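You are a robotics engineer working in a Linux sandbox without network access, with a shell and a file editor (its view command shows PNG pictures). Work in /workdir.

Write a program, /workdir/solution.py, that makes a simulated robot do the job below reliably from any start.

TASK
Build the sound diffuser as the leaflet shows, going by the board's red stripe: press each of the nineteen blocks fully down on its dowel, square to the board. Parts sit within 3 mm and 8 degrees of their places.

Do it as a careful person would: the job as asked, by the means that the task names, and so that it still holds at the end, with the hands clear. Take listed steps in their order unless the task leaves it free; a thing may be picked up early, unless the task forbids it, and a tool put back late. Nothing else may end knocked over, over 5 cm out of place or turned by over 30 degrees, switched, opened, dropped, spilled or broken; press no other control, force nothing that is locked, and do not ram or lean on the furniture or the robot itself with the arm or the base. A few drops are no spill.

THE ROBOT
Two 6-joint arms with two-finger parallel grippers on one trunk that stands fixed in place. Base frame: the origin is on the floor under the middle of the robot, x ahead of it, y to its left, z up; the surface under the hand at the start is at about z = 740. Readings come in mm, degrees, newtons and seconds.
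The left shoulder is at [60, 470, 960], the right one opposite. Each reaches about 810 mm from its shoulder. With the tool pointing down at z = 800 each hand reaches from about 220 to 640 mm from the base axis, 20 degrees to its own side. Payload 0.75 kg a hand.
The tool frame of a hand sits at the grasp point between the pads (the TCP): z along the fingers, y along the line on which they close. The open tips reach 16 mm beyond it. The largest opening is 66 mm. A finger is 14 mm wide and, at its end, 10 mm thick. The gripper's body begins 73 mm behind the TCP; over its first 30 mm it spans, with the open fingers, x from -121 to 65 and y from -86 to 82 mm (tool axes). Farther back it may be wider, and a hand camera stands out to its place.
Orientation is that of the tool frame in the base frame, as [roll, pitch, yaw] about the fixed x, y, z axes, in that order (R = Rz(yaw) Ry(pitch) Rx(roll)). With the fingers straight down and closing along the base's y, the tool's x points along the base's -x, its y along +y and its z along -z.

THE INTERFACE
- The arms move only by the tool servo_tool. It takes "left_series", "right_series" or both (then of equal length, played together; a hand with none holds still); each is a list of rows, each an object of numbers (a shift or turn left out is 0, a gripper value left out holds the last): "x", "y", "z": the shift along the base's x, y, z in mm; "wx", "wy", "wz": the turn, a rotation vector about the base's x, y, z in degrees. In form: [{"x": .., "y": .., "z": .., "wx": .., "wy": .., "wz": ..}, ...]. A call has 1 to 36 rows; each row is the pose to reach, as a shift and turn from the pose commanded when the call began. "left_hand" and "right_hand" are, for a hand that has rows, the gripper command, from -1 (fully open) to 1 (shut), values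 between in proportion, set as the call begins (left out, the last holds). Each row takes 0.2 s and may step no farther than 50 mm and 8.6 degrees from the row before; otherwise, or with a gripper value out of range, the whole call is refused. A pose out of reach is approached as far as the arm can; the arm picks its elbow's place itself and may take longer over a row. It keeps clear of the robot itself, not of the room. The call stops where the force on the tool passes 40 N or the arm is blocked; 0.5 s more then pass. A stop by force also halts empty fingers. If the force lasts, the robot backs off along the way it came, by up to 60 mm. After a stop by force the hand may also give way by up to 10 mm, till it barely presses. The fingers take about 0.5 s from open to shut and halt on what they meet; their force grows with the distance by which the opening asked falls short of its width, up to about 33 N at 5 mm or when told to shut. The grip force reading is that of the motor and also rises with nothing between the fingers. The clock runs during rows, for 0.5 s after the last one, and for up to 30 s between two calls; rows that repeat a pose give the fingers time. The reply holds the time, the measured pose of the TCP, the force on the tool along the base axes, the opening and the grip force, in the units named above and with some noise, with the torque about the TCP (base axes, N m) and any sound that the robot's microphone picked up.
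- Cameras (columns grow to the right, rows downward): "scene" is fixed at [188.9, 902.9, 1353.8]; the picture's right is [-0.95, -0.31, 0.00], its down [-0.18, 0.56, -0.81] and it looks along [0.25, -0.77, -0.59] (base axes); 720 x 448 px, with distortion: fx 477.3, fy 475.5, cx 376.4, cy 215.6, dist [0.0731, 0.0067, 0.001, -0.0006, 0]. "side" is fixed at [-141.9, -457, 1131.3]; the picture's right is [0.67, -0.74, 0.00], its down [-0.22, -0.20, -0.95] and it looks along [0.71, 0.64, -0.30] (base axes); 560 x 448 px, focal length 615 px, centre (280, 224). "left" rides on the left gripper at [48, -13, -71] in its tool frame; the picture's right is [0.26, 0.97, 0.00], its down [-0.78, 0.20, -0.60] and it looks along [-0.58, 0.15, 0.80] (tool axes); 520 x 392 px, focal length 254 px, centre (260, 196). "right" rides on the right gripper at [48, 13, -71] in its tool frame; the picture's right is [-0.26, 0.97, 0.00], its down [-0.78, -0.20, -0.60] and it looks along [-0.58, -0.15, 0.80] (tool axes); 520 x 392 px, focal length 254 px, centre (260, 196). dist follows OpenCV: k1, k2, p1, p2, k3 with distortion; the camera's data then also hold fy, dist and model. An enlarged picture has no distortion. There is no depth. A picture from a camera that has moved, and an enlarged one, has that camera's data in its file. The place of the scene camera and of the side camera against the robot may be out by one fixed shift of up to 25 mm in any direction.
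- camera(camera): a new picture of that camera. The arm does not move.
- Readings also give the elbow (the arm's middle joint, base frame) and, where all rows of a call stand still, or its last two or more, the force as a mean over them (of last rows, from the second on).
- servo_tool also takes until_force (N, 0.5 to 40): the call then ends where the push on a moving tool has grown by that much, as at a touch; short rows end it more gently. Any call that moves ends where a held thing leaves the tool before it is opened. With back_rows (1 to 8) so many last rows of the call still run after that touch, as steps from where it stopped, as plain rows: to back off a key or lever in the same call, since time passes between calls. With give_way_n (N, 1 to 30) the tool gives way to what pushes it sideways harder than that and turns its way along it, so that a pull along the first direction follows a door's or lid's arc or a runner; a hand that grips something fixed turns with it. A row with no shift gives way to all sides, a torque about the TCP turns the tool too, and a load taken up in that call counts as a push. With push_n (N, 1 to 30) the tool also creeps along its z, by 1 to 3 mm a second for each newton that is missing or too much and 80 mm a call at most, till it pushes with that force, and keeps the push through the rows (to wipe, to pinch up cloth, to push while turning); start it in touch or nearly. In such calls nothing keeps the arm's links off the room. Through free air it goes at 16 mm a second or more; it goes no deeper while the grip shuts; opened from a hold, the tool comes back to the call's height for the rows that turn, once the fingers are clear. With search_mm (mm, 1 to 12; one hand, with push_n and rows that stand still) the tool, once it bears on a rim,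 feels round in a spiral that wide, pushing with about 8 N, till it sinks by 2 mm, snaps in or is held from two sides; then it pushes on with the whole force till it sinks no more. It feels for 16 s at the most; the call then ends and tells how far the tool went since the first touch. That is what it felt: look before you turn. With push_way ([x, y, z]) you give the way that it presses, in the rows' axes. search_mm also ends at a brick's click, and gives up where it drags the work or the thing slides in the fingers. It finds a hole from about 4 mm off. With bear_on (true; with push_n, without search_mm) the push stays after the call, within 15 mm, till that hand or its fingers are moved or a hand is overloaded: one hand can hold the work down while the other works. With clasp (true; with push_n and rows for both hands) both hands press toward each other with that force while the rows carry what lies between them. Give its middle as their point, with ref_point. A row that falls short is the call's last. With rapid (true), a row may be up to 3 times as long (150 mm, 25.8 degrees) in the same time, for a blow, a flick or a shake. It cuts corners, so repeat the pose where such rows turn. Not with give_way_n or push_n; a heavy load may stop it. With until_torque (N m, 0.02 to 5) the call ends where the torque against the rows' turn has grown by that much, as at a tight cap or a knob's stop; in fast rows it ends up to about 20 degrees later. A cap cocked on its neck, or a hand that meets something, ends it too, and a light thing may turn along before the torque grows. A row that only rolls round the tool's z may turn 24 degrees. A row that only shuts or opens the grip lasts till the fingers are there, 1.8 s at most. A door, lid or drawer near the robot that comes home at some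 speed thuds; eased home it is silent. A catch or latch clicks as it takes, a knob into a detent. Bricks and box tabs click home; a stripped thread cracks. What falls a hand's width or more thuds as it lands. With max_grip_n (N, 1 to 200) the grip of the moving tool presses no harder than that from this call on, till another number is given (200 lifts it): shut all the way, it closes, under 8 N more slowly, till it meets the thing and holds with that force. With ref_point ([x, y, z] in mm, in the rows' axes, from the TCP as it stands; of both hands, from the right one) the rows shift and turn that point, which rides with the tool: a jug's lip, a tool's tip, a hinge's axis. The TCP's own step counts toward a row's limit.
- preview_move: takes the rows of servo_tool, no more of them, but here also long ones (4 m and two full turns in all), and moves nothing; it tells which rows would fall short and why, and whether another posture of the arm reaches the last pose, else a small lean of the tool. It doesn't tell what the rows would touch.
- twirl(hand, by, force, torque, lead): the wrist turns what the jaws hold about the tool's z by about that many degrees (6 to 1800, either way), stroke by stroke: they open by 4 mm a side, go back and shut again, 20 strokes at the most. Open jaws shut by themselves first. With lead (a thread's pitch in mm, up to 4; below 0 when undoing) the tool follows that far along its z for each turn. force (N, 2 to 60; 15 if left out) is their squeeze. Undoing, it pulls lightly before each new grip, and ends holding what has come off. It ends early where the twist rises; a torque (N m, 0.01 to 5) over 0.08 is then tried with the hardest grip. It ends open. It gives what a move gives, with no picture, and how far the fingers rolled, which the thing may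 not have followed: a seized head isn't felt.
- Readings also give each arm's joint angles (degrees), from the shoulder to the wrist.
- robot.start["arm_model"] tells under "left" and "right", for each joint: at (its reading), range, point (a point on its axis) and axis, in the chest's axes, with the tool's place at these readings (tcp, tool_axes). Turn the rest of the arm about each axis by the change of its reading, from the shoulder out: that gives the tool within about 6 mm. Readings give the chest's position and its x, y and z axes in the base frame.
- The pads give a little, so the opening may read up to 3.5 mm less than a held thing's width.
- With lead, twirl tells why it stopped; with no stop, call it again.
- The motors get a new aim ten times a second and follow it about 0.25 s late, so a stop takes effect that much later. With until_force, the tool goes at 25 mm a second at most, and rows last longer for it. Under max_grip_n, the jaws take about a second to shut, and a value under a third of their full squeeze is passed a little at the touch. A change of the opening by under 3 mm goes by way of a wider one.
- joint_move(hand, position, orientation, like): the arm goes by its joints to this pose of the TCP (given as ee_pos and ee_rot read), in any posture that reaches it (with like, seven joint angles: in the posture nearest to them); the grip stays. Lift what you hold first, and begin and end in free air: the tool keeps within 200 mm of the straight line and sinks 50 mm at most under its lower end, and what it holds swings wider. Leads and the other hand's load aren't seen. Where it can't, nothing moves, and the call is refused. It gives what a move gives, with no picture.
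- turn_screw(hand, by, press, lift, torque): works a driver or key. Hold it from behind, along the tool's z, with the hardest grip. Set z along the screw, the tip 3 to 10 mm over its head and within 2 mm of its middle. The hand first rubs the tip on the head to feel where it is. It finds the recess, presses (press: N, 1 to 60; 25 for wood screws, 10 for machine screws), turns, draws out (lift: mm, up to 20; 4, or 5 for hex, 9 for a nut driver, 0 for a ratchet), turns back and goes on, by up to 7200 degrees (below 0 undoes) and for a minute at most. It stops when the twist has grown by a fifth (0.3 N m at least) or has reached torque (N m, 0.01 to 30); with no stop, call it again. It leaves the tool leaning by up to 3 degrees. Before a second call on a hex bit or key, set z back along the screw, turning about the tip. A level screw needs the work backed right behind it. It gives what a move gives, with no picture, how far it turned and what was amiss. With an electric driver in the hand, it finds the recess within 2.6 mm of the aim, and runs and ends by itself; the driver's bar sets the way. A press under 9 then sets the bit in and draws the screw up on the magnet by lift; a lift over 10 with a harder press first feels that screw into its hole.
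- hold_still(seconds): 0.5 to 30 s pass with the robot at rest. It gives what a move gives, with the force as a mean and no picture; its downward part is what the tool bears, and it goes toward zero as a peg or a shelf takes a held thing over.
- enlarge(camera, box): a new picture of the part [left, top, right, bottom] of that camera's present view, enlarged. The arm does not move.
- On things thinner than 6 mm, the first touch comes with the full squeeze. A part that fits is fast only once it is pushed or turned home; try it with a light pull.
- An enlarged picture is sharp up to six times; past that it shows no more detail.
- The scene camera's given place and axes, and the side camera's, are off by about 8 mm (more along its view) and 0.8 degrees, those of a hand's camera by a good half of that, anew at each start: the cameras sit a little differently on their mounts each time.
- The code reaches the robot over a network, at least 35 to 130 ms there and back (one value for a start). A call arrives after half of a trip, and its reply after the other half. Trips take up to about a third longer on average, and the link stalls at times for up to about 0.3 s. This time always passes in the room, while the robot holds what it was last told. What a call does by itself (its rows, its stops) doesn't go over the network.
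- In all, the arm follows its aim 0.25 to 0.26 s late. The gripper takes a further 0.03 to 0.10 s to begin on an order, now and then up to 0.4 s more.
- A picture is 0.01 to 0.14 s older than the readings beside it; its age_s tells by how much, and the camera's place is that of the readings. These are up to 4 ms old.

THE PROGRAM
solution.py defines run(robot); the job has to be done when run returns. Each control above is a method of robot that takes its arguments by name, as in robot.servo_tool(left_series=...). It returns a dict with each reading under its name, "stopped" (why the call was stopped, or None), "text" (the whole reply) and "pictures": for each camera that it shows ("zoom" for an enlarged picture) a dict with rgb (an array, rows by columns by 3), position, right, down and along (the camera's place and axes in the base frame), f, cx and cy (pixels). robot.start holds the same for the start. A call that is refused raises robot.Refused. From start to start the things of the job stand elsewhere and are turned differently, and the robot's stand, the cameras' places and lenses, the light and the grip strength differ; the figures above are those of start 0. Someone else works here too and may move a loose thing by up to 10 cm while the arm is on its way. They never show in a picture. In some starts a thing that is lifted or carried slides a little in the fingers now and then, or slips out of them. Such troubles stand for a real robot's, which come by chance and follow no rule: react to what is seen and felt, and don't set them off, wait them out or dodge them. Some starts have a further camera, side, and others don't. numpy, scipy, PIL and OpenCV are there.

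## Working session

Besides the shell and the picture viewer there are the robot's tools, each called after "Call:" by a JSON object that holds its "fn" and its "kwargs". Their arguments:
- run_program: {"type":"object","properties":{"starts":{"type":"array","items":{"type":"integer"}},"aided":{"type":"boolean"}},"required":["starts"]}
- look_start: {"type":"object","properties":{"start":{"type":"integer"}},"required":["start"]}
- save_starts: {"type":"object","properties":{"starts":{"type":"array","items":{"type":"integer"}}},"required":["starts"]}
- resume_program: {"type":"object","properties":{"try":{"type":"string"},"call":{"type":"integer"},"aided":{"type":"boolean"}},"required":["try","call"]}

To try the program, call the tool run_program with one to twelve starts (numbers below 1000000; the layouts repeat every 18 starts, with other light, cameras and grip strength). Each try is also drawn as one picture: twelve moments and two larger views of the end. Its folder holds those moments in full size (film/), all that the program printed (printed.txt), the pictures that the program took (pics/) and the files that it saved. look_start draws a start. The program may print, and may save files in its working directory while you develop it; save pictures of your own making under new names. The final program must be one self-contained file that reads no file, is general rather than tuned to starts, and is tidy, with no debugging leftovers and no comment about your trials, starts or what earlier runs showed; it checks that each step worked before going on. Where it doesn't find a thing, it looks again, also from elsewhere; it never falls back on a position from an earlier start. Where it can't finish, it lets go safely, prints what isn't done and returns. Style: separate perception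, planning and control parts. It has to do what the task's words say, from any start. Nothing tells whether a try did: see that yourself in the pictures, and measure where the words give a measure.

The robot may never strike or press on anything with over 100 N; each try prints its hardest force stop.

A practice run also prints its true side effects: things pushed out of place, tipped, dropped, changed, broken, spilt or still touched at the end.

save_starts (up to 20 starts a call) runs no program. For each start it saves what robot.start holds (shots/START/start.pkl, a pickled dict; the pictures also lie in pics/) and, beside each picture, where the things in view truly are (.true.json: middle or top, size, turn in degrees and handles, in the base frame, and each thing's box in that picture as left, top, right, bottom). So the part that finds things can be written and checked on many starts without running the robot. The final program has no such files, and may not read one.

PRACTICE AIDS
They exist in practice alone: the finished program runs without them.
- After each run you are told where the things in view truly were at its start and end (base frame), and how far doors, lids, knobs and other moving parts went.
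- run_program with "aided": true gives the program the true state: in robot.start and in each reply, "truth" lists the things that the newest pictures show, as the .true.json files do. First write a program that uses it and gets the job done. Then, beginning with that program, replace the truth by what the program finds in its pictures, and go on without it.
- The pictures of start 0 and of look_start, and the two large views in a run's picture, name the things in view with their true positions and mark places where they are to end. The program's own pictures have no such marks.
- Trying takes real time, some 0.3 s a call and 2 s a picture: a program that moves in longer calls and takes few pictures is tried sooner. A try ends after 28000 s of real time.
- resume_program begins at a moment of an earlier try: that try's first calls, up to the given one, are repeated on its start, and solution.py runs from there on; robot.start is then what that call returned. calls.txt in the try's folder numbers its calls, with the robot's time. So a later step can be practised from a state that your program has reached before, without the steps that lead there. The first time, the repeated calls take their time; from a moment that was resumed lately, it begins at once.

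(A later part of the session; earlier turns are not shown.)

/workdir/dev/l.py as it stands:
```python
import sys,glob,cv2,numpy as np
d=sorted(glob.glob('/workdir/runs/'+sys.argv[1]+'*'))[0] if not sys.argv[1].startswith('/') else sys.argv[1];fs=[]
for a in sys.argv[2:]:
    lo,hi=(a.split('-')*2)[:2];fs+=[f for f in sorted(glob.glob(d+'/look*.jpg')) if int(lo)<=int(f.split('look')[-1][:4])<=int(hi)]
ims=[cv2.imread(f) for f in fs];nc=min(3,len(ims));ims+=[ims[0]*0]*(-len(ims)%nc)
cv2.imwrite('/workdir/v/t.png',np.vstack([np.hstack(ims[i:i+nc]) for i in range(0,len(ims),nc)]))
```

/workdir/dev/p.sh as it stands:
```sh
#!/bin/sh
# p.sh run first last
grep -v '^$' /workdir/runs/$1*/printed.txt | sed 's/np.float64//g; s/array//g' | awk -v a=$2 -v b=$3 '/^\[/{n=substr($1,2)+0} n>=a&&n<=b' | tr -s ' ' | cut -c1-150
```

View /workdir/runs/021_start247/film.png

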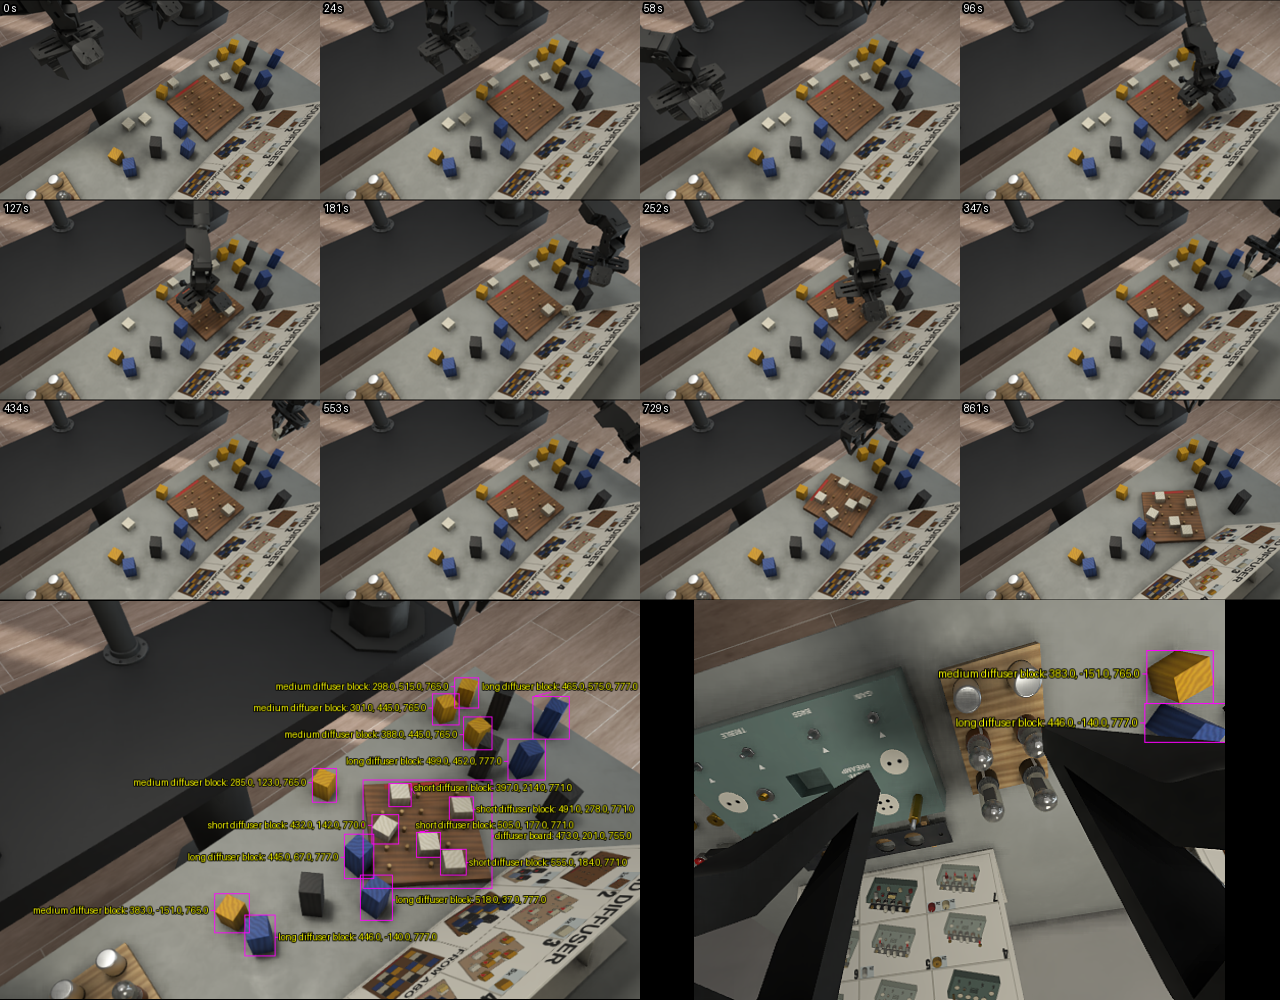

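```bash
cd /workdir; dev/p.sh 021_start247 194 208 | cut -c1-120; echo ...; dev/p.sh 021_start247 268 299 | cut -c1-120; echo 238; dev/p.sh 021_start238 452 468 | cut -c1-120
```

```text
[197 574s] look l 1 [-0.42 -0.82 -0.46 0.03 0.15 -0.22] 355 0.93 [0, 0, 0, 0] 0.1s
[198 576s] glide z806.7 [-0.27 -0. 0.63 0.14 0. -0.46] [ 1.3 -0.9 4. ] 
[199 578s] glide z781.6 [-0.35 -0.32 0.56 0.1 0.16 -0.29] [ 0.3 -0.4 3.5] 
[200 579s] MEND (2, 0)
[201 583s] glide z778.8 5.0 [-0.84 -2.84 1.72 0.93 -0.17 -4.06] [-6.2 6.8 8.6] L snap
[203 587s] glide z823.4 [-1.49 0.55 -1.19 0.15 0.32 0.27] [ 0.2 0.5 -5.7] L 
[204 587s] look l 1 [ 0.11 0.17 -0.14 -0.09 -0.03 0.07] 67 0.84 [0, 0, 0, 0] LOST 1.0s
[204 587s] SEATED (2, 0) [0. 0. 0.] True
[207 602s] look l 1 [-0.22 -0.04 0.24 0.01 -0.08 0.1 ] 894 0.86 [0, 0, 0, 0] 1.1s
[207 602s] MOVE white ((25.4), ([310., -52., 752.]), 'left', 0, 11, (0, 1), None) 0.3s
...
[270 758s] look l 1 [ 0.57 -0.23 -0.14 0.09 0.12 -0.07] 308 0.95 [0, 0, 0, 0] 0.3s
[271 760s] glide z810.5 [-0.46 -0.16 0.63 -0.03 0.05 0.01] [-9.3 6.9 0.9] L 
[272 762s] glide z790.0 [ 0.54 -0.21 1.07 -0.2 -0.32 0.11] [ 1.5 -1.4 2.9] L 
[273 764s] MEND (2, 0)
[275 772s] glide z789.3 5.0 [ 1.82 0.67 0.94 0.06 -0.32 0.61] [ 8.2 -7.6 1.4] 
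[276 773s] glide z789.3 10.0 [ 1.72 0.85 0.76 -0.1 -0.47 0.47] [ 8. -6.3 12.1] 
[277 774s] glide z789.3 15.0 [ 1.92 0.64 0.77 -0.1 -0.47 0.37] [-3.4 3.7 19.6] 
[278 776s] glide z789.3 20.0 [ 2.12 0.56 0.55 -0.12 -0.37 0.4 ] [ 1.1 0.2 25.2] 
[279 777s] glide z789.3 5.0 [ 1.03 0.69 0.82 -0.07 -0.16 0.34] [-5.9 6.2 9. ] 
[280 777s] load [ 0.71 -0.1 -0.5 0.8 0.67 -1.43] 0.97
[280 777s] look l 1 [-0.31 -0.1 -0.04 0.01 -0.07 0.02] 28 0.41 [0, 0, 0, 0] LOST 1.0s
[282 781s] glide z823.1 [ 1.18 -0.59 0.64 0.1 -0.17 0.1 ] [ 3.6 -1.8 -5.4] 
[283 781s] look l 1 [ 0.25 -0.39 -0.18 0.02 -0.06 0.01] 267 0.85 [0, 0, 0, 0] LOST 1.1s
[283 781s] SEATED (2, 0) [0. 0. 0.] False
[285 790s] look l 1 [-0.28 0.55 0.65 0.03 0.02 0.01] 359 0.80 [0, 0, 0, 0] LOST 1.2s
[288 805s] look l 1 [-0.21 -0.35 -0.12 0. 0.01 -0. ] 687 0.85 [0, 0, 0, 0] LOST 1.6s
[291 816s] look l 1 [-0.35 0.29 -0.43 -0.08 0.06 0.09] 498 0.86 [0, 0, 0, 0] LOST 1.4s
[294 827s] look l 1 [ 0.22 0.21 -0.02 0.05 0.01 -0.14] 580 0.87 [0, 0, 0, 0] LOST 1.2s
[296 836s] look l 1 [-0.02 -0.68 0.25 0.01 -0.03 0. ] 283 0.97 [0, 0, 0, 0] LOST 1.4s
[299 852s] look l 1 [-0.05 0.41 0.78 -0.04 -0.04 0.09] 447 0.90 [0, 0, 0, 0] LOST 1.6s
Stopping: the board is not to be found
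Not done: no yellow block at (column, row) (-2, -2); no yellow block at (column, row) (-1, 1); no yellow block at (colum
238
[452 1095s] glide z795.0 2.0 [ 0.04 0.27 0.91 -0.1 0.09 0.21] [ -6.6 -14.7 5.7] 
[454 1099s] glide z854.2 [-0.57 0.5 0.44 -0.06 -0.03 0.36] [ 3.5 7. -5.6] 
[455 1099s] look r 1 [-0.25 -0.07 -0.31 -0.03 -0.09 -0.07] 353 0.93 [0, 0, 0, 0] 0.2s
[460 1117s] look l 1 [ 0.47 -0.21 -0.69 -0.11 -0.09 -0.06] 884 0.88 [0, 0, 0, 0] 0.6s
[461 1119s] glide z856.9 [ 0.55 0.12 1. -0.2 -0.19 -0.05] [ 0.7 -1.8 3.1] 
[462 1122s] glide z806.9 [ 0.43 -0.48 1.46 -0.22 -0.26 -0.14] [ 1. -1.3 3.1] 
[463 1123s] MEND (2, -1)
[464 1125s] glide z805.0 5.0 [-0.02 -0.14 1.86 -0.14 0.05 2.99] [-4.9 3.5 9.9] L snap
[466 1129s] glide z872.3 [-0.4 0.28 -0.49 0.14 0.16 -0.07] [-0.7 0.2 -5.5] L 
[467 1129s] look l 1 [-0.17 -0.07 0.14 0. 0.02 -0. ] 887 0.88 [0, 0, 0, 0] 0.5s
[467 1129s] SEATED (2, -1) [0.18 0.78 3.47] True
[467 1129s] MOVE blue ((11.3), ([430., 20., 778.]), 'left', 12, 24, (-1, 0), None) 0.3s
```

```bash
cd /workdir; dev/p.sh 021_start241 626 648 | cut -c1-120; echo;  dev/p.sh 021_start250 715 740 | cut -c1-120; echo; dev/p.sh 021_start250 540 560 | cut -c1-120; python3 dev/l.py 021_start241 629-640; cp v/t.png v/a.png;  python3 dev/l.py 021_start250 718-730; python3 -c "
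import cv2,numpy as np
a,b=cv2.imread('/workdir/v/a.png'),cv2.imread('/workdir/v/t.png');cv2.imwrite('/workdir/v/t.png',np.vstack([a[:392],b[:392]]))"
```

```text
[626 1323s] glide z896.5 [-0.38 0.38 -0.9 0.17 0.02 0.24] [ 1.7 -1.4 -4.7] L 
[627 1323s] look l 1 [-0.01 -0.04 0.03 0.01 0.02 0. ] 636 0.92 [0, 0, 0, -1] 0.4s
[627 1323s] SEATED (1, -1) [1.66 1.65 0.72] True
[627 1323s] MOVE black ((35.5), ([ 197., -268., 790.]), 'right', -12, 36, None, ([370., 30.])) 0.3s
[631 1336s] look r 1 [ 0.67 0.45 0.57 -0.09 0.01 0.02] 0 0.00 [0, 0, 0, -1] 0.4s
[633 1338s] look r 1 [ 0.01 0.01 0.01 -0. 0. 0. ] 0 0.00 [0, 0, 0, -1] 0.5s
[635 1341s] look r 1 [ 0.01 0.01 0.01 -0. 0. 0. ] 0 0.00 [0, 0, 0, -1] 0.4s
[637 1342s] look r 1 [ 0.01 0. 0.01 -0. 0. 0. ] 0 0.00 [0, 0, 0, -1] 0.7s
Trying again: a black block does not show where it was
[637 1342s] MOVE black ((36.4), ([521., -45., 790.]), 'right', 22, 36, None, ([370., 30.])) 0.3s
[639 1350s] look r 1 [ 0.3 -0.02 0.34 -0.01 -0.08 -0.06] 316 0.86 [0, 0, 0, 0] 0.5s
[640 1352s] glide z861.5 [-0.75 -0.59 0.7 0.11 -0.02 -0.01] [ 0.1 -0.4 3.7] 
[641 1355s] glide z811.4 [-0.93 -0.15 0.82 0.14 0.17 0.19] [1.2 1.1 4.5] 
[644 1360s] load [-0.13 -0.02 -0.89 -0.53 0.25 -0.26] 0.85
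[644 1360s] look r 1 [-0.13 -0.14 -0.4 -0.09 0.02 0.04] 252 0.82 [0, 0, 0, 0] 0.5s
[646 1364s] glide z818.3 [-0.11 -1.13 -1.71 -0.02 0.34 0.03] [-5.1 -9.1 2.6] 
[647 1365s] glide z811.3 2.0 [-0.17 -0.17 0.41 -0.05 -0.13 0.2 ] [0. 1.1 7.8] 

[715 1408s] glide z898.1 [-0.86 0.76 0.47 0.16 0.06 -0.1 ] [ 2.2 -1.2 -5.6] L 
[716 1408s] look l 1 [-0.16 -0. -0.18 0.02 0.04 -0.03] 453 0.96 [-1, 0, 0, -1] 0.3s
[716 1408s] SEATED (1, -1) [0.17 0.81 0.34] True
[716 1408s] MOVE black ((35.4), ([ 277., -462., 790.]), 'right', -12, 36, None, ([420., 20.])) 0.3s
[720 1421s] look r 1 [ 0.33 -0.48 0.37 0.02 0.04 -0.03] 0 0.00 [-1, 0, 0, -1] 0.7s
[722 1423s] look r 1 [ 0. -0. 0. 0. 0. -0.] 0 0.00 [-1, 0, 0, -1] 0.8s
[724 1425s] look r 1 [ 0. -0. 0. 0. 0. -0.] 0 0.00 [-1, 0, 0, -1] 0.7s
[726 1428s] look r 1 [ 0. -0. 0. 0. 0. -0.] 0 0.00 [-1, 0, 0, -1] 0.9s
Trying again: a black block does not show where it was
[726 1428s] MOVE black ((69.9), ([608., -71., 790.]), 'right', 47, 24, None, ([370., 160.])) 0.2s
[728 1436s] look r 1 [ 0.27 -0.5 -0.1 -0.21 0.03 0.05] 116 0.87 [-1, 0, 0, 0] 0.1s
[729 1437s] glide z859.5 [-1.09 -1.51 -3.48 -0.42 0.32 0.01] [-0.7 -1.2 2.7] 
[730 1438s] glide z859.5 [ 0.53 0.42 3.17 0.01 -0.11 -0.06] [-1.1 -1. -1.5] 
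[731 1441s] glide z821.5 [-0.77 -0.3 0.31 0.07 0.1 -0.06] [1.9 2.3 3.3] 
[735 1452s] load [ 0.82 -0.02 -1.19 -0.03 0.19 0.31] 0.91
[735 1452s] look r 1 [-0.49 0.52 -0.3 0.04 -0.05 0.03] 245 0.90 [-1, 0, 0, 0] 0.2s
[737 1456s] glide z828.3 [ 0.41 -3.06 -2.35 -0.54 -0.05 -0.34] [ -3.1 -10.8 3.4] 
[738 1457s] glide z828.3 [-0.62 -1.72 -2.45 -0.19 0.14 -0.06] [ -3.3 -10.3 2.5] 
[739 1458s] glide z821.3 2.0 [-0.26 -0.92 0.44 -0.05 -0.03 0.05] [-1.2 -7. 6.1] 

[541 1147s] glide z872.3 [-0.09 0.74 -0.51 0.17 -0.15 0.43] [ 1.6 -1.4 -5.4] L 
[542 1147s] look l 1 [-0.14 0.07 -0.88 0.04 0.1 0. ] 851 0.89 [0, 0, 0, -1] 0.3s
[542 1147s] SEATED (0, -2) [0.48 1.28 0.16] True
[544 1155s] look l 1 [-0.36 0.17 0.96 -0.11 0. 0.04] 1441 0.89 [0, 0, 0, -1] 0.6s
[546 1161s] look l 1 [ 0.97 0.27 -0.3 -0.01 0.04 -0.01] 819 0.91 [0, 0, 0, -1] 0.4s
[546 1161s] MOVE black ((42.9), ([560., 313., 790.]), 'left', 22, 12, (2, 1), None) 0.4s
[549 1170s] look l 1 [-0.13 0.16 -0.34 -0. -0.03 -0. ] 389 0.93 [0, 0, 0, -1] 0.2s
[550 1172s] glide z861.5 [-3.62 1.19 -2.49 0.27 0.53 -0.24] [-2.4 1. 3.2] L 
[551 1173s] glide z861.5 [-1.32 0.88 -1.97 0.28 0.18 0.37] [-7.9 2.6 1.4] L 
[552 1174s] glide z835.5 [-1.86 1.2 -2.59 0.28 0.11 0.04] [-1.6 0.5 3.7] L 
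Trying again: the hand has no room at the dowel
[555 1178s] load [-0.69 -0.64 -0.5 0.83 0.27 -0.7 ] 0.94
[555 1178s] look l 1 [-0.26 -0.15 -0.27 0.08 0.13 0.06] 327 0.89 [0, 0, 0, -1] 0.2s
[557 1182s] glide z838.6 [-1.12 -0.01 -0.99 -0.24 0.01 0.1 ] [-0.5 0.1 3. ] 
[558 1184s] glide z831.6 2.0 [-1.08 -0.62 0.23 0.06 -0.2 -0.07] [-4.3 1.5 6.6] 
[560 1188s] glide z880.5 [-2.57 0.29 -2.53 -0.15 0.28 0.02] [ 1.3 -1.1 -6. ] 
```

View /workdir/v/t.png

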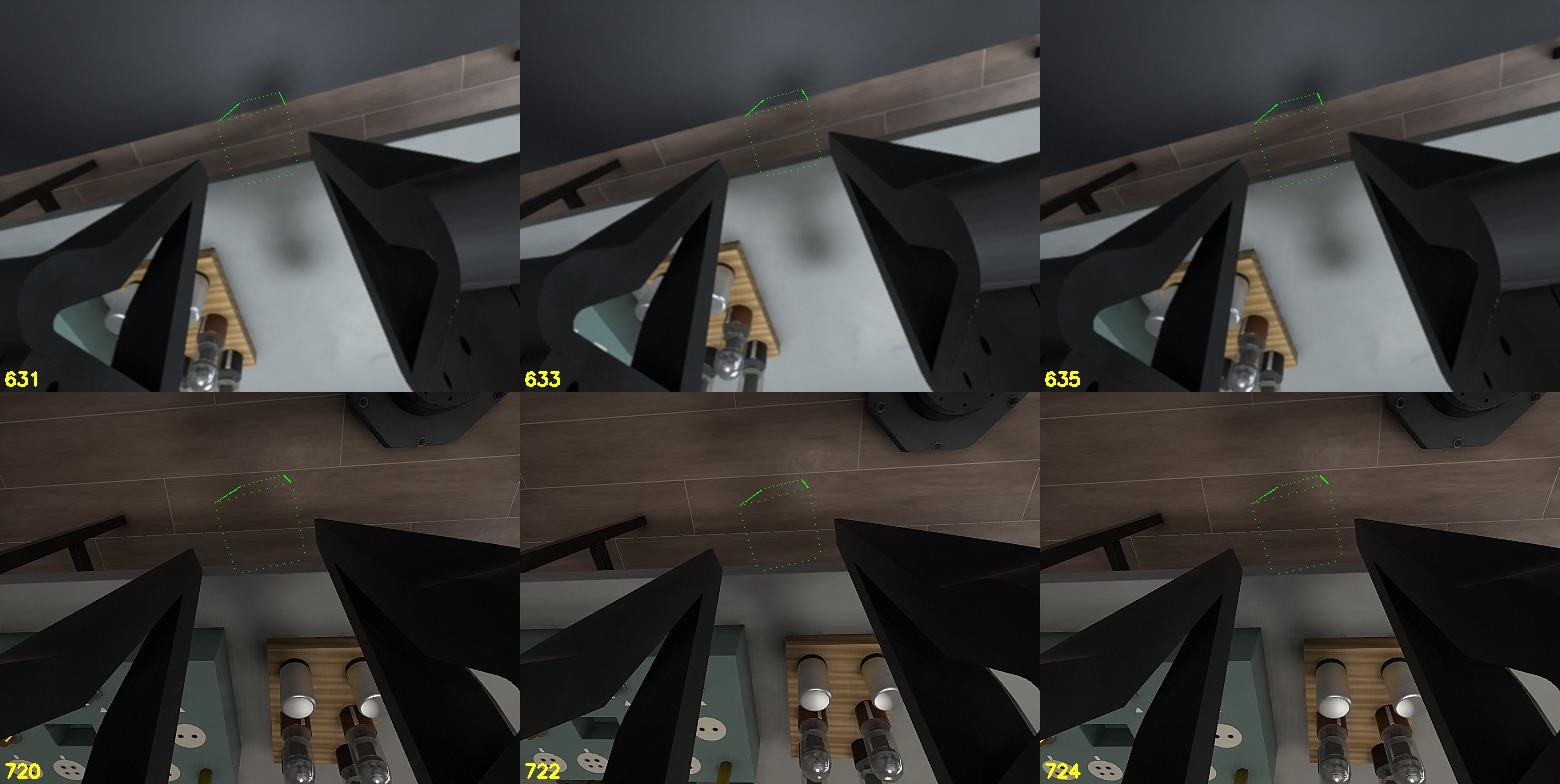

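```bash
cd /workdir; wc -l src/*; cat dev/mk.sh; cat src/j_job.py
```

```text
   130 src/a_head.py
   242 src/b_shapes.py
   382 src/c_percept.py
   281 src/d_find.py
   378 src/e_map.py
    73 src/f_kin.py
   420 src/g_plan.py
   154 src/h_control.py
   454 src/j_job.py
  2514 total
#!/bin/sh
cd /workdir
if [ "$1" = final ]; then cat src/[a-z]_*.py > solution.py; else cat src/[a-z]_*.py dev/hooks.py > solution.py; fi
python3 -c "import ast;ast.parse(open('solution.py').read())" && wc -l solution.py


# ======================================================================================
# The job: looking
# ======================================================================================

# Tool poses that together overlook all the table in reach: x, y, z, yaw and outward lean (degrees)
SURVEY = {
    "left": [(300, 200, 1060, 0, 0), (400, 200, 1040, 0, 15), (420, 120, 1000, -80, 0), (300, 20, 1020, 0, 0),
             (420, 330, 1000, 80, 0), (400, 430, 1030, 0, 15), (290, 450, 1040, 20, 0)],
    "right": [(300, -40, 1020, 0, 0), (400, -120, 1020, 0, 15), (420, -120, 1000, -70, 0), (300, -200, 1020, 0, 0)],
}
SURVEY_OFFSETS = ((0, 0, 0, 0, 0), (-20, 60, 10, 15, 8), (-30, -60, -20, -15, -8), (-40, 0, 20, 30, 0))
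PARKS = {"left": (300, 450, 1000, 0, 0), "right": (300, -400, 1020, 0, 0)}


class GiveUp(Exception):
    """The job cannot be finished."""


def tool_pose(x, y, z, yaw, lean):
    return shifted(x, y, z) @ turned(z=yaw * DEG) @ turned(y=-lean * DEG) @ TOOL_DOWN


class Scout:
    """Moves the hands about in free air, and keeps the map up to date."""

    def __init__(self, robot):
        self.robot = robot
        self.arms = [Arm(robot, side) for side in ("left", "right")]
        self.world = World(self.arms)
        self.planner = Planner(self.world, self.arms)
        self.readings = Counter()       # of the leaflet
        self.parked = set()

    def park(self, arm):
        if arm not in self.parked:
            arm.travel(route(arm, Room(self.world), tool_pose(*PARKS[arm.side])))
            self.parked.add(arm)

    def go(self, arm, goal):
        """Takes a hand to a pose, with the other one out of the way."""
        for other in self.arms:
            if other is not arm:
                self.park(other)
        self.parked.discard(arm)
        arm.travel(route(arm, Room(self.world), goal))

    def look(self, arm):
        """Takes a picture into the map; tells whether it could be placed there."""
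        view, joints = arm.view_of(arm.snapshot())
        if arm.load:
            if not arm.holds_block():
                raise Setback("the block has left the fingers")
            share, pose = fit_load(view, arm.mount, arm.load, self.world.blocks)
            arm.load_seen = share > 0.7
            if arm.load_seen:
                arm.load.pose = pose
            view.add_riders(carry_planes(inverse(arm.mount), arm.load.solids))
        return self._observe(arm, view, joints)

    def _observe(self, arm, view, joints):
        world = self.world
        if not world.observe(view, arm.calibration, joints, arm.mount):
            return False
        self.planner.eyes.append(view.eye)
        if world.leaflet and not world.plan:
            plan = read_plan(view, world.leaflet, world.blocks)
            if plan:
                self.readings[tuple(plan.items())] += 1
                if self.readings[tuple(plan.items())] > max(1, self.readings.total() / 2):
                    world.set_plan(plan)
        return True

    def look_at(self, points, distance, **wishes):
        arm, tool = self.planner.viewpoint(np.reshape(points, (-1, 3)), distance, **wishes)
        if arm is None:
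            return False
        self.go(arm, clear_above(arm, Room(self.world), tool))
        return self.look(arm)

    def survey(self):
        """Maps the table from above; starts afresh, with further pictures, till they agree."""
        pictures = {arm: [] for arm in self.arms}
        for offset in SURVEY_OFFSETS:
            self.world.clear()
            for arm in self.arms:
                arm.set_opening(FULL_OPENING)
                arm.take_bearings()
            for arm in self.arms:
                fresh = []
                for place in SURVEY[arm.side]:
                    self.go(arm, tool_pose(*np.add(place, offset)))
                    fresh.append(arm.snapshot())
                pictures[arm] = fresh + pictures[arm]
            if all(self._calibrate(arm, pictures[arm]) for arm in self.arms) and len(self.world.loose) >= 10:
                return True
        raise GiveUp("the board and its blocks are not to be found")

    def _calibrate(self, arm, pictures):
        """Sets an arm's camera on its fingers, and takes the pictures into the map; tells whether most fit."""
        arm.mount, merit = calibrate_mount(pictures, arm.nominal_mount, arm.opening)
        if merit < 0.9:
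            return False
        arm.grey = table_grey([arm.view_of(picture)[0] for picture in pictures])
        pending = pictures
        for _ in range(2):
            pending = [picture for picture in pending if not self._observe(arm, *arm.view_of(picture))]
        return len(pending) <= len(pictures) / 2

    def read_leaflet(self):
        world = self.world
        for _ in range(10):
            if world.plan:
                return True
            if world.leaflet:
                self.look_at(plan_points(world.leaflet, rectangle(0, BOARD_HALF)[:4]), 230)
            else:
                self.look_at(world.board.middle + [190, -60, 60], 330)
        raise GiveUp("the leaflet could not be read")

    def seek(self, colours, looks):
        """Looks where the table has not shown yet, till no block of these colours is lacking."""
        searched = []
        while any(self.world.lacking(colour) > 0 for colour in colours) and len(searched) < looks:
            searched.append(self.planner.blind_spot(searched))
            self.look_at(searched[-1] + grid_of((-20, 20), (-20, 20), 30), 230)

    def look_for_holes(self):
        """Looks at the ends of the fallen blocks, till it shows which end has the hole."""
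        world = self.world
        for block, end in itertools.product(world.loose, (1, -1)):
            if block in world.loose and not stands_upright(block) and block not in world.hole_sought:
                face = carry(block.placed, grid_of((-9, 9), (-9, 9), end * HEIGHTS[block.colour] / 2))
                self.look_at(face, 220, facing=end * block.placed[:3, 2])
                if end < 0:
                    world.hole_sought.add(block)

    def look_again(self, colour):
        """Looks from a new side at the board and at each loose block of a colour; fallen ones are found afresh."""
        self.look_at_board()
        for block in [block for block in self.world.loose if block.colour == colour]:
            if block in self.world.loose and not stands_on_table(block):
                self.world.lose(block)
            self.look_at(block.corners + 4 * unit(block.corners - block.middle), 200)

    def look_at_board(self, arms=None):
        """Looks at the board, from one side after another, till it shows where it lies."""
        for _ in range(6):
            self.look_at(self.world.board.corners[1::2] + [0, 0, 40], 250, arms=arms)
            if self.world.confirms_board():
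                return
        raise GiveUp("the board is not to be found")


# ======================================================================================
# The job: handling the blocks
# ======================================================================================

PUSHES = (5.0, 10.0, 15.0, 20.0)    # N
# Where a block that catches on an edge is tried next, round by round
NUDGES = (((0, 0), (0, 0), (0, 1.5), (0, -1.5), (1.5, 0), (-1.5, 0)),
          ((0, 0), (1.5, 1.5), (-1.5, -1.5), (-1.5, 1.5), (1.5, -1.5)),
          ((0, 0), (0, 2.8), (0, -2.8), (2.8, 0), (-2.8, 0)))


class Handler:
    """Takes single blocks, and presses them onto the board or sets them on the table."""

    def __init__(self, scout):
        self.scout, self.world, self.planner = scout, scout.world, scout.planner

    def pick(self, grip, block):
        """Comes over a block, makes sure by sight that it is there, and grips it."""
        arm, world = grip.arm, self.world

        def grasp():
            turn = self.planner.grasp(grip, block, margin=0)[1] if block in world.blocks else None
            if turn is None:
                raise Setback(f"a {block.colour} block is not free to take where it was")
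            return turn, grip.way_down(block, turn)

        arm.set_opening(GRASP_OPENING)
        for attempt in range(4):
            self.scout.go(arm, shifted(z=12 * (attempt % 2)) @ grasp()[1][0])
            self.scout.look(arm)
            turn, (hover, brink, tool) = grasp()
            twist = twist_between(arm.tool, hover)
            if world.confirms(block) and np.linalg.norm(twist[:2]) < 8 and np.linalg.norm(twist[3:]) < 8 * DEG:
                break
        else:
            world.lose(block)
            raise Setback(f"a {block.colour} block does not show where it was")
        arm.settle(brink, 1.8)
        arm.settle(tool, 2.5, tries=2)
        if np.linalg.norm(arm.miss(tool) * [1, 1, 0.7]) > 4:
            raise Setback("the fingers did not get down round the block")
        arm.latched = block in world.latched
        arm.set_opening(0)
        if not arm.holds_block():
            raise Setback("the fingers did not close on the block")
        world.remove(block)
        place = carry(inverse(arm.tool), turn[:3, 3]) * [1, 0, 1]
        arm.load, arm.load_seen = new_block(block.colour, pose_of(grip.pose[:3, :3].T, place)), False

    def _aim(self, arm, cell):
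        """A function that gives the tool's pose with the held block's foot so high over its seat."""
        turn = self.planner.seating(arm, inverse(arm.load.pose), cell, margin=0)[1]
        if turn is None:
            raise Setback("the hand has no room at the dowel")
        board = self.world.board
        seat = inverse(board.pose) @ turn
        return lambda height, aside=(0, 0): board.pose @ shifted(*aside, height) @ seat @ inverse(arm.load.pose)

    def seat(self, arm, cell):
        """Lowers the held block past its neighbours onto its dowel, presses it down and lets go."""
        levels = gates(self.world, cell)
        for nudges in NUDGES:
            aim = self._line_up(arm, cell, *levels[0])
            if all(self._pass(arm, aim, *level, nudges) for level in levels) and self._press(arm, aim, cell):
                return self._leave_seated(arm, cell)
            self.world.board_touched()
            arm.glide(shifted(z=-arm.miss(aim(levels[0][0] + 12))[2]) @ arm.tool)
        raise Setback(f"a {arm.load.colour} block would not go down on its dowel")

    def reseat(self, arm, cell):
        """Squares and presses a block that has been gripped on its dowel."""
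        self._press(arm, self._aim(arm, cell), cell)
        self._leave_seated(arm, cell)

    def _line_up(self, arm, cell, height, aside):
        """Brings the held block just over its cell, till pictures confirm the board and the block."""
        world, scout = self.world, self.scout
        scout.go(arm, clear_above(arm, Room(world), drawn_back(arm, self._aim(arm, cell)(height))))
        scout.look(arm)
        if not (world.confirms_board() and arm.load_seen):
            scout.look_at_board([arm])
        if not arm.load_seen:
            raise Setback("the block does not show in the fingers")
        aim = self._aim(arm, cell)
        for attempt in range(5):
            miss = arm.miss(aim(height + 5, aside))
            if attempt and np.linalg.norm(miss[:2]) < 2 and miss[2] > -3:
                return aim
            if not attempt or np.linalg.norm(miss[:2]) > 6 or miss[2] < -3:
                scout.go(arm, aim(height + 11, aside))
            arm.settle(aim(height + 5, aside), 1.2)
            scout.look(arm)
            if world.board_lost:
                break
        raise Setback("the block could not be lined up with its dowel")

    @staticmethod
    def _pass(arm, aim, height, aside, nudges):
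        """Lowers the held block's foot past a neighbour's top, or the dowel's; tells whether it got by."""
        for nudge in nudges:
            arm.settle(aim(height + 4, aside + nudge), 0.9)
            arm.glide(aim(height - 6, aside + nudge), 4)
            if arm.miss(aim(height))[2] < -3:
                return True
        return False

    def _press(self, arm, aim, cell):
        """Presses harder and harder till the block snaps home, or is seen to be fully down.

        The lightest push stays on, since a block that is lifted by a hair comes unlatched.
        """
        for push in PUSHES:
            arm.glide(aim(-1), 3, push)
            if arm.latched:
                break
        if push > PUSHES[0]:
            arm.glide(aim(-1), 3, PUSHES[0])
        if arm.latched:
            return True
        self.scout.look(arm)
        return np.less(self.world.seat_error(arm.tool @ arm.load.pose, cell), SEEN_DOWN).all()

    def _leave_seated(self, arm, cell):
        self.world.board_touched()
        self._let_go(arm)
        self.world.add_seated(cell, arm.latched)
        self.scout.look(arm)

    def _let_go(self, arm):
        """Opens the fingers as wide as there is room for, and lifts them clear of the block; gives its pose."""
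        block, room = new_block(arm.load.colour, arm.tool @ arm.load.pose), Room(self.world)
        wide = (opening for opening in (54, 50, 46, 43) if room.gap(carry(arm.tool, hand_skin(opening))) > 2.5)
        opening = next(wide, RELEASE_OPENING)
        arm.set_opening(opening)
        arm.load = None
        tips = carry(arm.tool, hand_skin(opening))[:, 2].min()
        arm.glide(shifted(z=block.corners[:, 2].max() + HOVER - tips) @ arm.tool)
        return block.pose

    def put_down(self, arm, spot):
        """Sets the held block on a spot of the table. If it does not show in the fingers, feels for the table."""
        world, colour = self.world, arm.load.colour

        def aim():
            room = Room(world)
            turn = station(arm, room, spot, inverse(arm.load.pose), 20, GRASP_OPENING, 0)[1]
            if turn is None or room.gap(carry(shifted(z=10) @ turn, block_skin(colour))) < 6:
                raise Setback("the spot on the table is not free")
            return turn @ inverse(arm.load.pose)

        self.planner.bad_spots.append(spot[:3, 3])      # till the block is down
        self.scout.go(arm, clear_above(arm, Room(world), aim()))
        self.scout.look(arm)
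        tool = aim()
        highest = 0 if arm.load_seen else arm.slide_room
        self.scout.go(arm, shifted(z=highest + 20) @ tool)
        arm.settle(shifted(z=highest + 7) @ tool, 2.5)
        for height in np.arange(highest, -7, -6):
            arm.glide(shifted(z=height) @ tool, 3, 2.0)
            if arm.miss(shifted(z=height) @ tool)[2] > (-1 if arm.load_seen else 3):
                break
        if not arm.holds_block():
            raise Setback("the block has left the fingers")
        self.planner.bad_spots.pop()
        place = self._let_go(arm)[:2, 3]
        world.add_loose(new_block(colour, pose_of(spot[:3, :3], [*place, spot[2, 3]])), ON_TABLE + spread(2, yaw=3))
        self.scout.look(arm)

    def free_hands(self):
        """Sets down what a hand still holds, and leaves the hands open."""
        for arm in self.scout.arms:
            if arm.load and not arm.holds_block():
                self.world.forget_near(arm.tool[:3, 3])
                arm.load = None
            if arm.load:
                hold = [(arm, inverse(arm.load.pose))]
                spots = (self.planner.spot_for(arm.load, hold, lie, arm.tool[:3, 3])[1]
                         for lie in (STANDING, LYING, UPSIDE_DOWN))
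                spot = next((spot for spot in spots if spot is not None), None)
                if spot is None:
                    raise GiveUp("there is no spot to set a block down")
                self.put_down(arm, spot)
            elif arm.opening < RELEASE_OPENING - 2:
                arm.set_opening(RELEASE_OPENING)


# ======================================================================================
# The job: the whole of it
# ======================================================================================

class Builder:
    """Builds the diffuser colour by colour, in the leaflet's order."""

    MOST_SETBACKS, MOST_STEPS, MOST_MENDS, MOST_STALLS = 40, 150, 4, 5

    def __init__(self, robot):
        self.scout = Scout(robot)
        self.world, self.planner = self.scout.world, self.scout.planner
        self.handler = Handler(self.scout)
        self.setbacks = self.stalls = 0
        self.mends = Counter()
        self.inspected = None       # the seated blocks at the last inspection

    def build(self):
        for stage in (self.scout.survey, self.scout.read_leaflet, self._seek_all, self._advance):
            if not any(self._attempt(stage) for _ in range(self.MOST_STEPS)):
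                raise GiveUp("the job takes too many steps")

    def _seek_all(self):
        self.scout.seek(HEIGHTS, 10)
        return True

    def _attempt(self, step):
        """Does a step, and tells whether its stage is finished. After a setback it frees the hands."""
        try:
            return step()
        except Setback as setback:
            print("Trying again:", setback)
            self.setbacks += 1
            if self.setbacks > self.MOST_SETBACKS:
                raise GiveUp("too many steps went wrong") from setback
            return self._attempt(self.handler.free_hands)

    def _advance(self):
        """Does the next thing that is needed; tells whether the job is finished."""
        world = self.world
        if world.board_lost:
            self.scout.look_at_board()
        for cell in world.faulty_cells():
            move = self.mends[cell] < self.MOST_MENDS and self.planner.regrip(cell)
            if move:
                self.mends[cell] += 1
                return self._make(move, self.handler.reseat)
        colour = next((colour for colour in HEIGHTS if world.open_cells(colour)), None)
        between_colours = colour is None or len(world.open_cells(colour)) == COUNTS[colour]
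        if between_colours and world.seated and self.inspected != set(world.seated.values()):
            self.inspected = set(world.seated.values())
            for _ in range(2):
                self.scout.look_at_board()
            return False
        if colour is None:
            return True
        self.scout.seek(HEIGHTS if world.suspect.any() else [colour], 6)
        self.scout.look_for_holes()
        move = self.planner.next_move(colour)
        self.stalls = 0 if move else self.stalls + 1
        if move:
            return self._make(move, self.handler.seat)
        if self.stalls > self.MOST_STALLS:
            raise GiveUp(f"no {colour} block can be brought to its dowel")
        self.scout.look_again(colour)
        return False

    def _make(self, move, seat):
        """Makes a move; if it fails, the planner shuns that way from then on."""
        blame = move.block
        try:
            self.handler.pick(move.grip, move.block)
            if move.cell is None:
                self.handler.put_down(move.grip.arm, move.spot)
            else:
                blame = move.cell
                seat(move.grip.arm, move.cell)
        except Setback:
            self.planner.failures[blame, move.grip.arm, move.grip.tilt] += 1
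            raise
        return False

    def leave(self):
        """Sets down what is still held, and takes the hands away."""
        for _ in range(4):
            try:
                self.handler.free_hands()
                for arm in self.scout.arms:
                    self.scout.park(arm)
                return
            except (Setback, GiveUp) as trouble:
                print("While leaving:", trouble)

    def report(self):
        world = self.world
        if not world.plan:
            print("Not done: no block has been set")
            return
        faults = [f"no {colour} block at (column, row) {cell}" for colour in HEIGHTS for cell in world.open_cells(colour)]
        faults += [f"the block at (column, row) {cell} may not be square and fully down" for cell in world.faulty_cells()]
        print("Not done: " + "; ".join(faults) if faults else "Done: all nineteen blocks are pressed home")


def run(robot):
    builder = Builder(robot)
    try:
        builder.build()
    except GiveUp as reason:
        print("Stopping:", reason)
    finally:
        builder.leave()
    builder.report()
```

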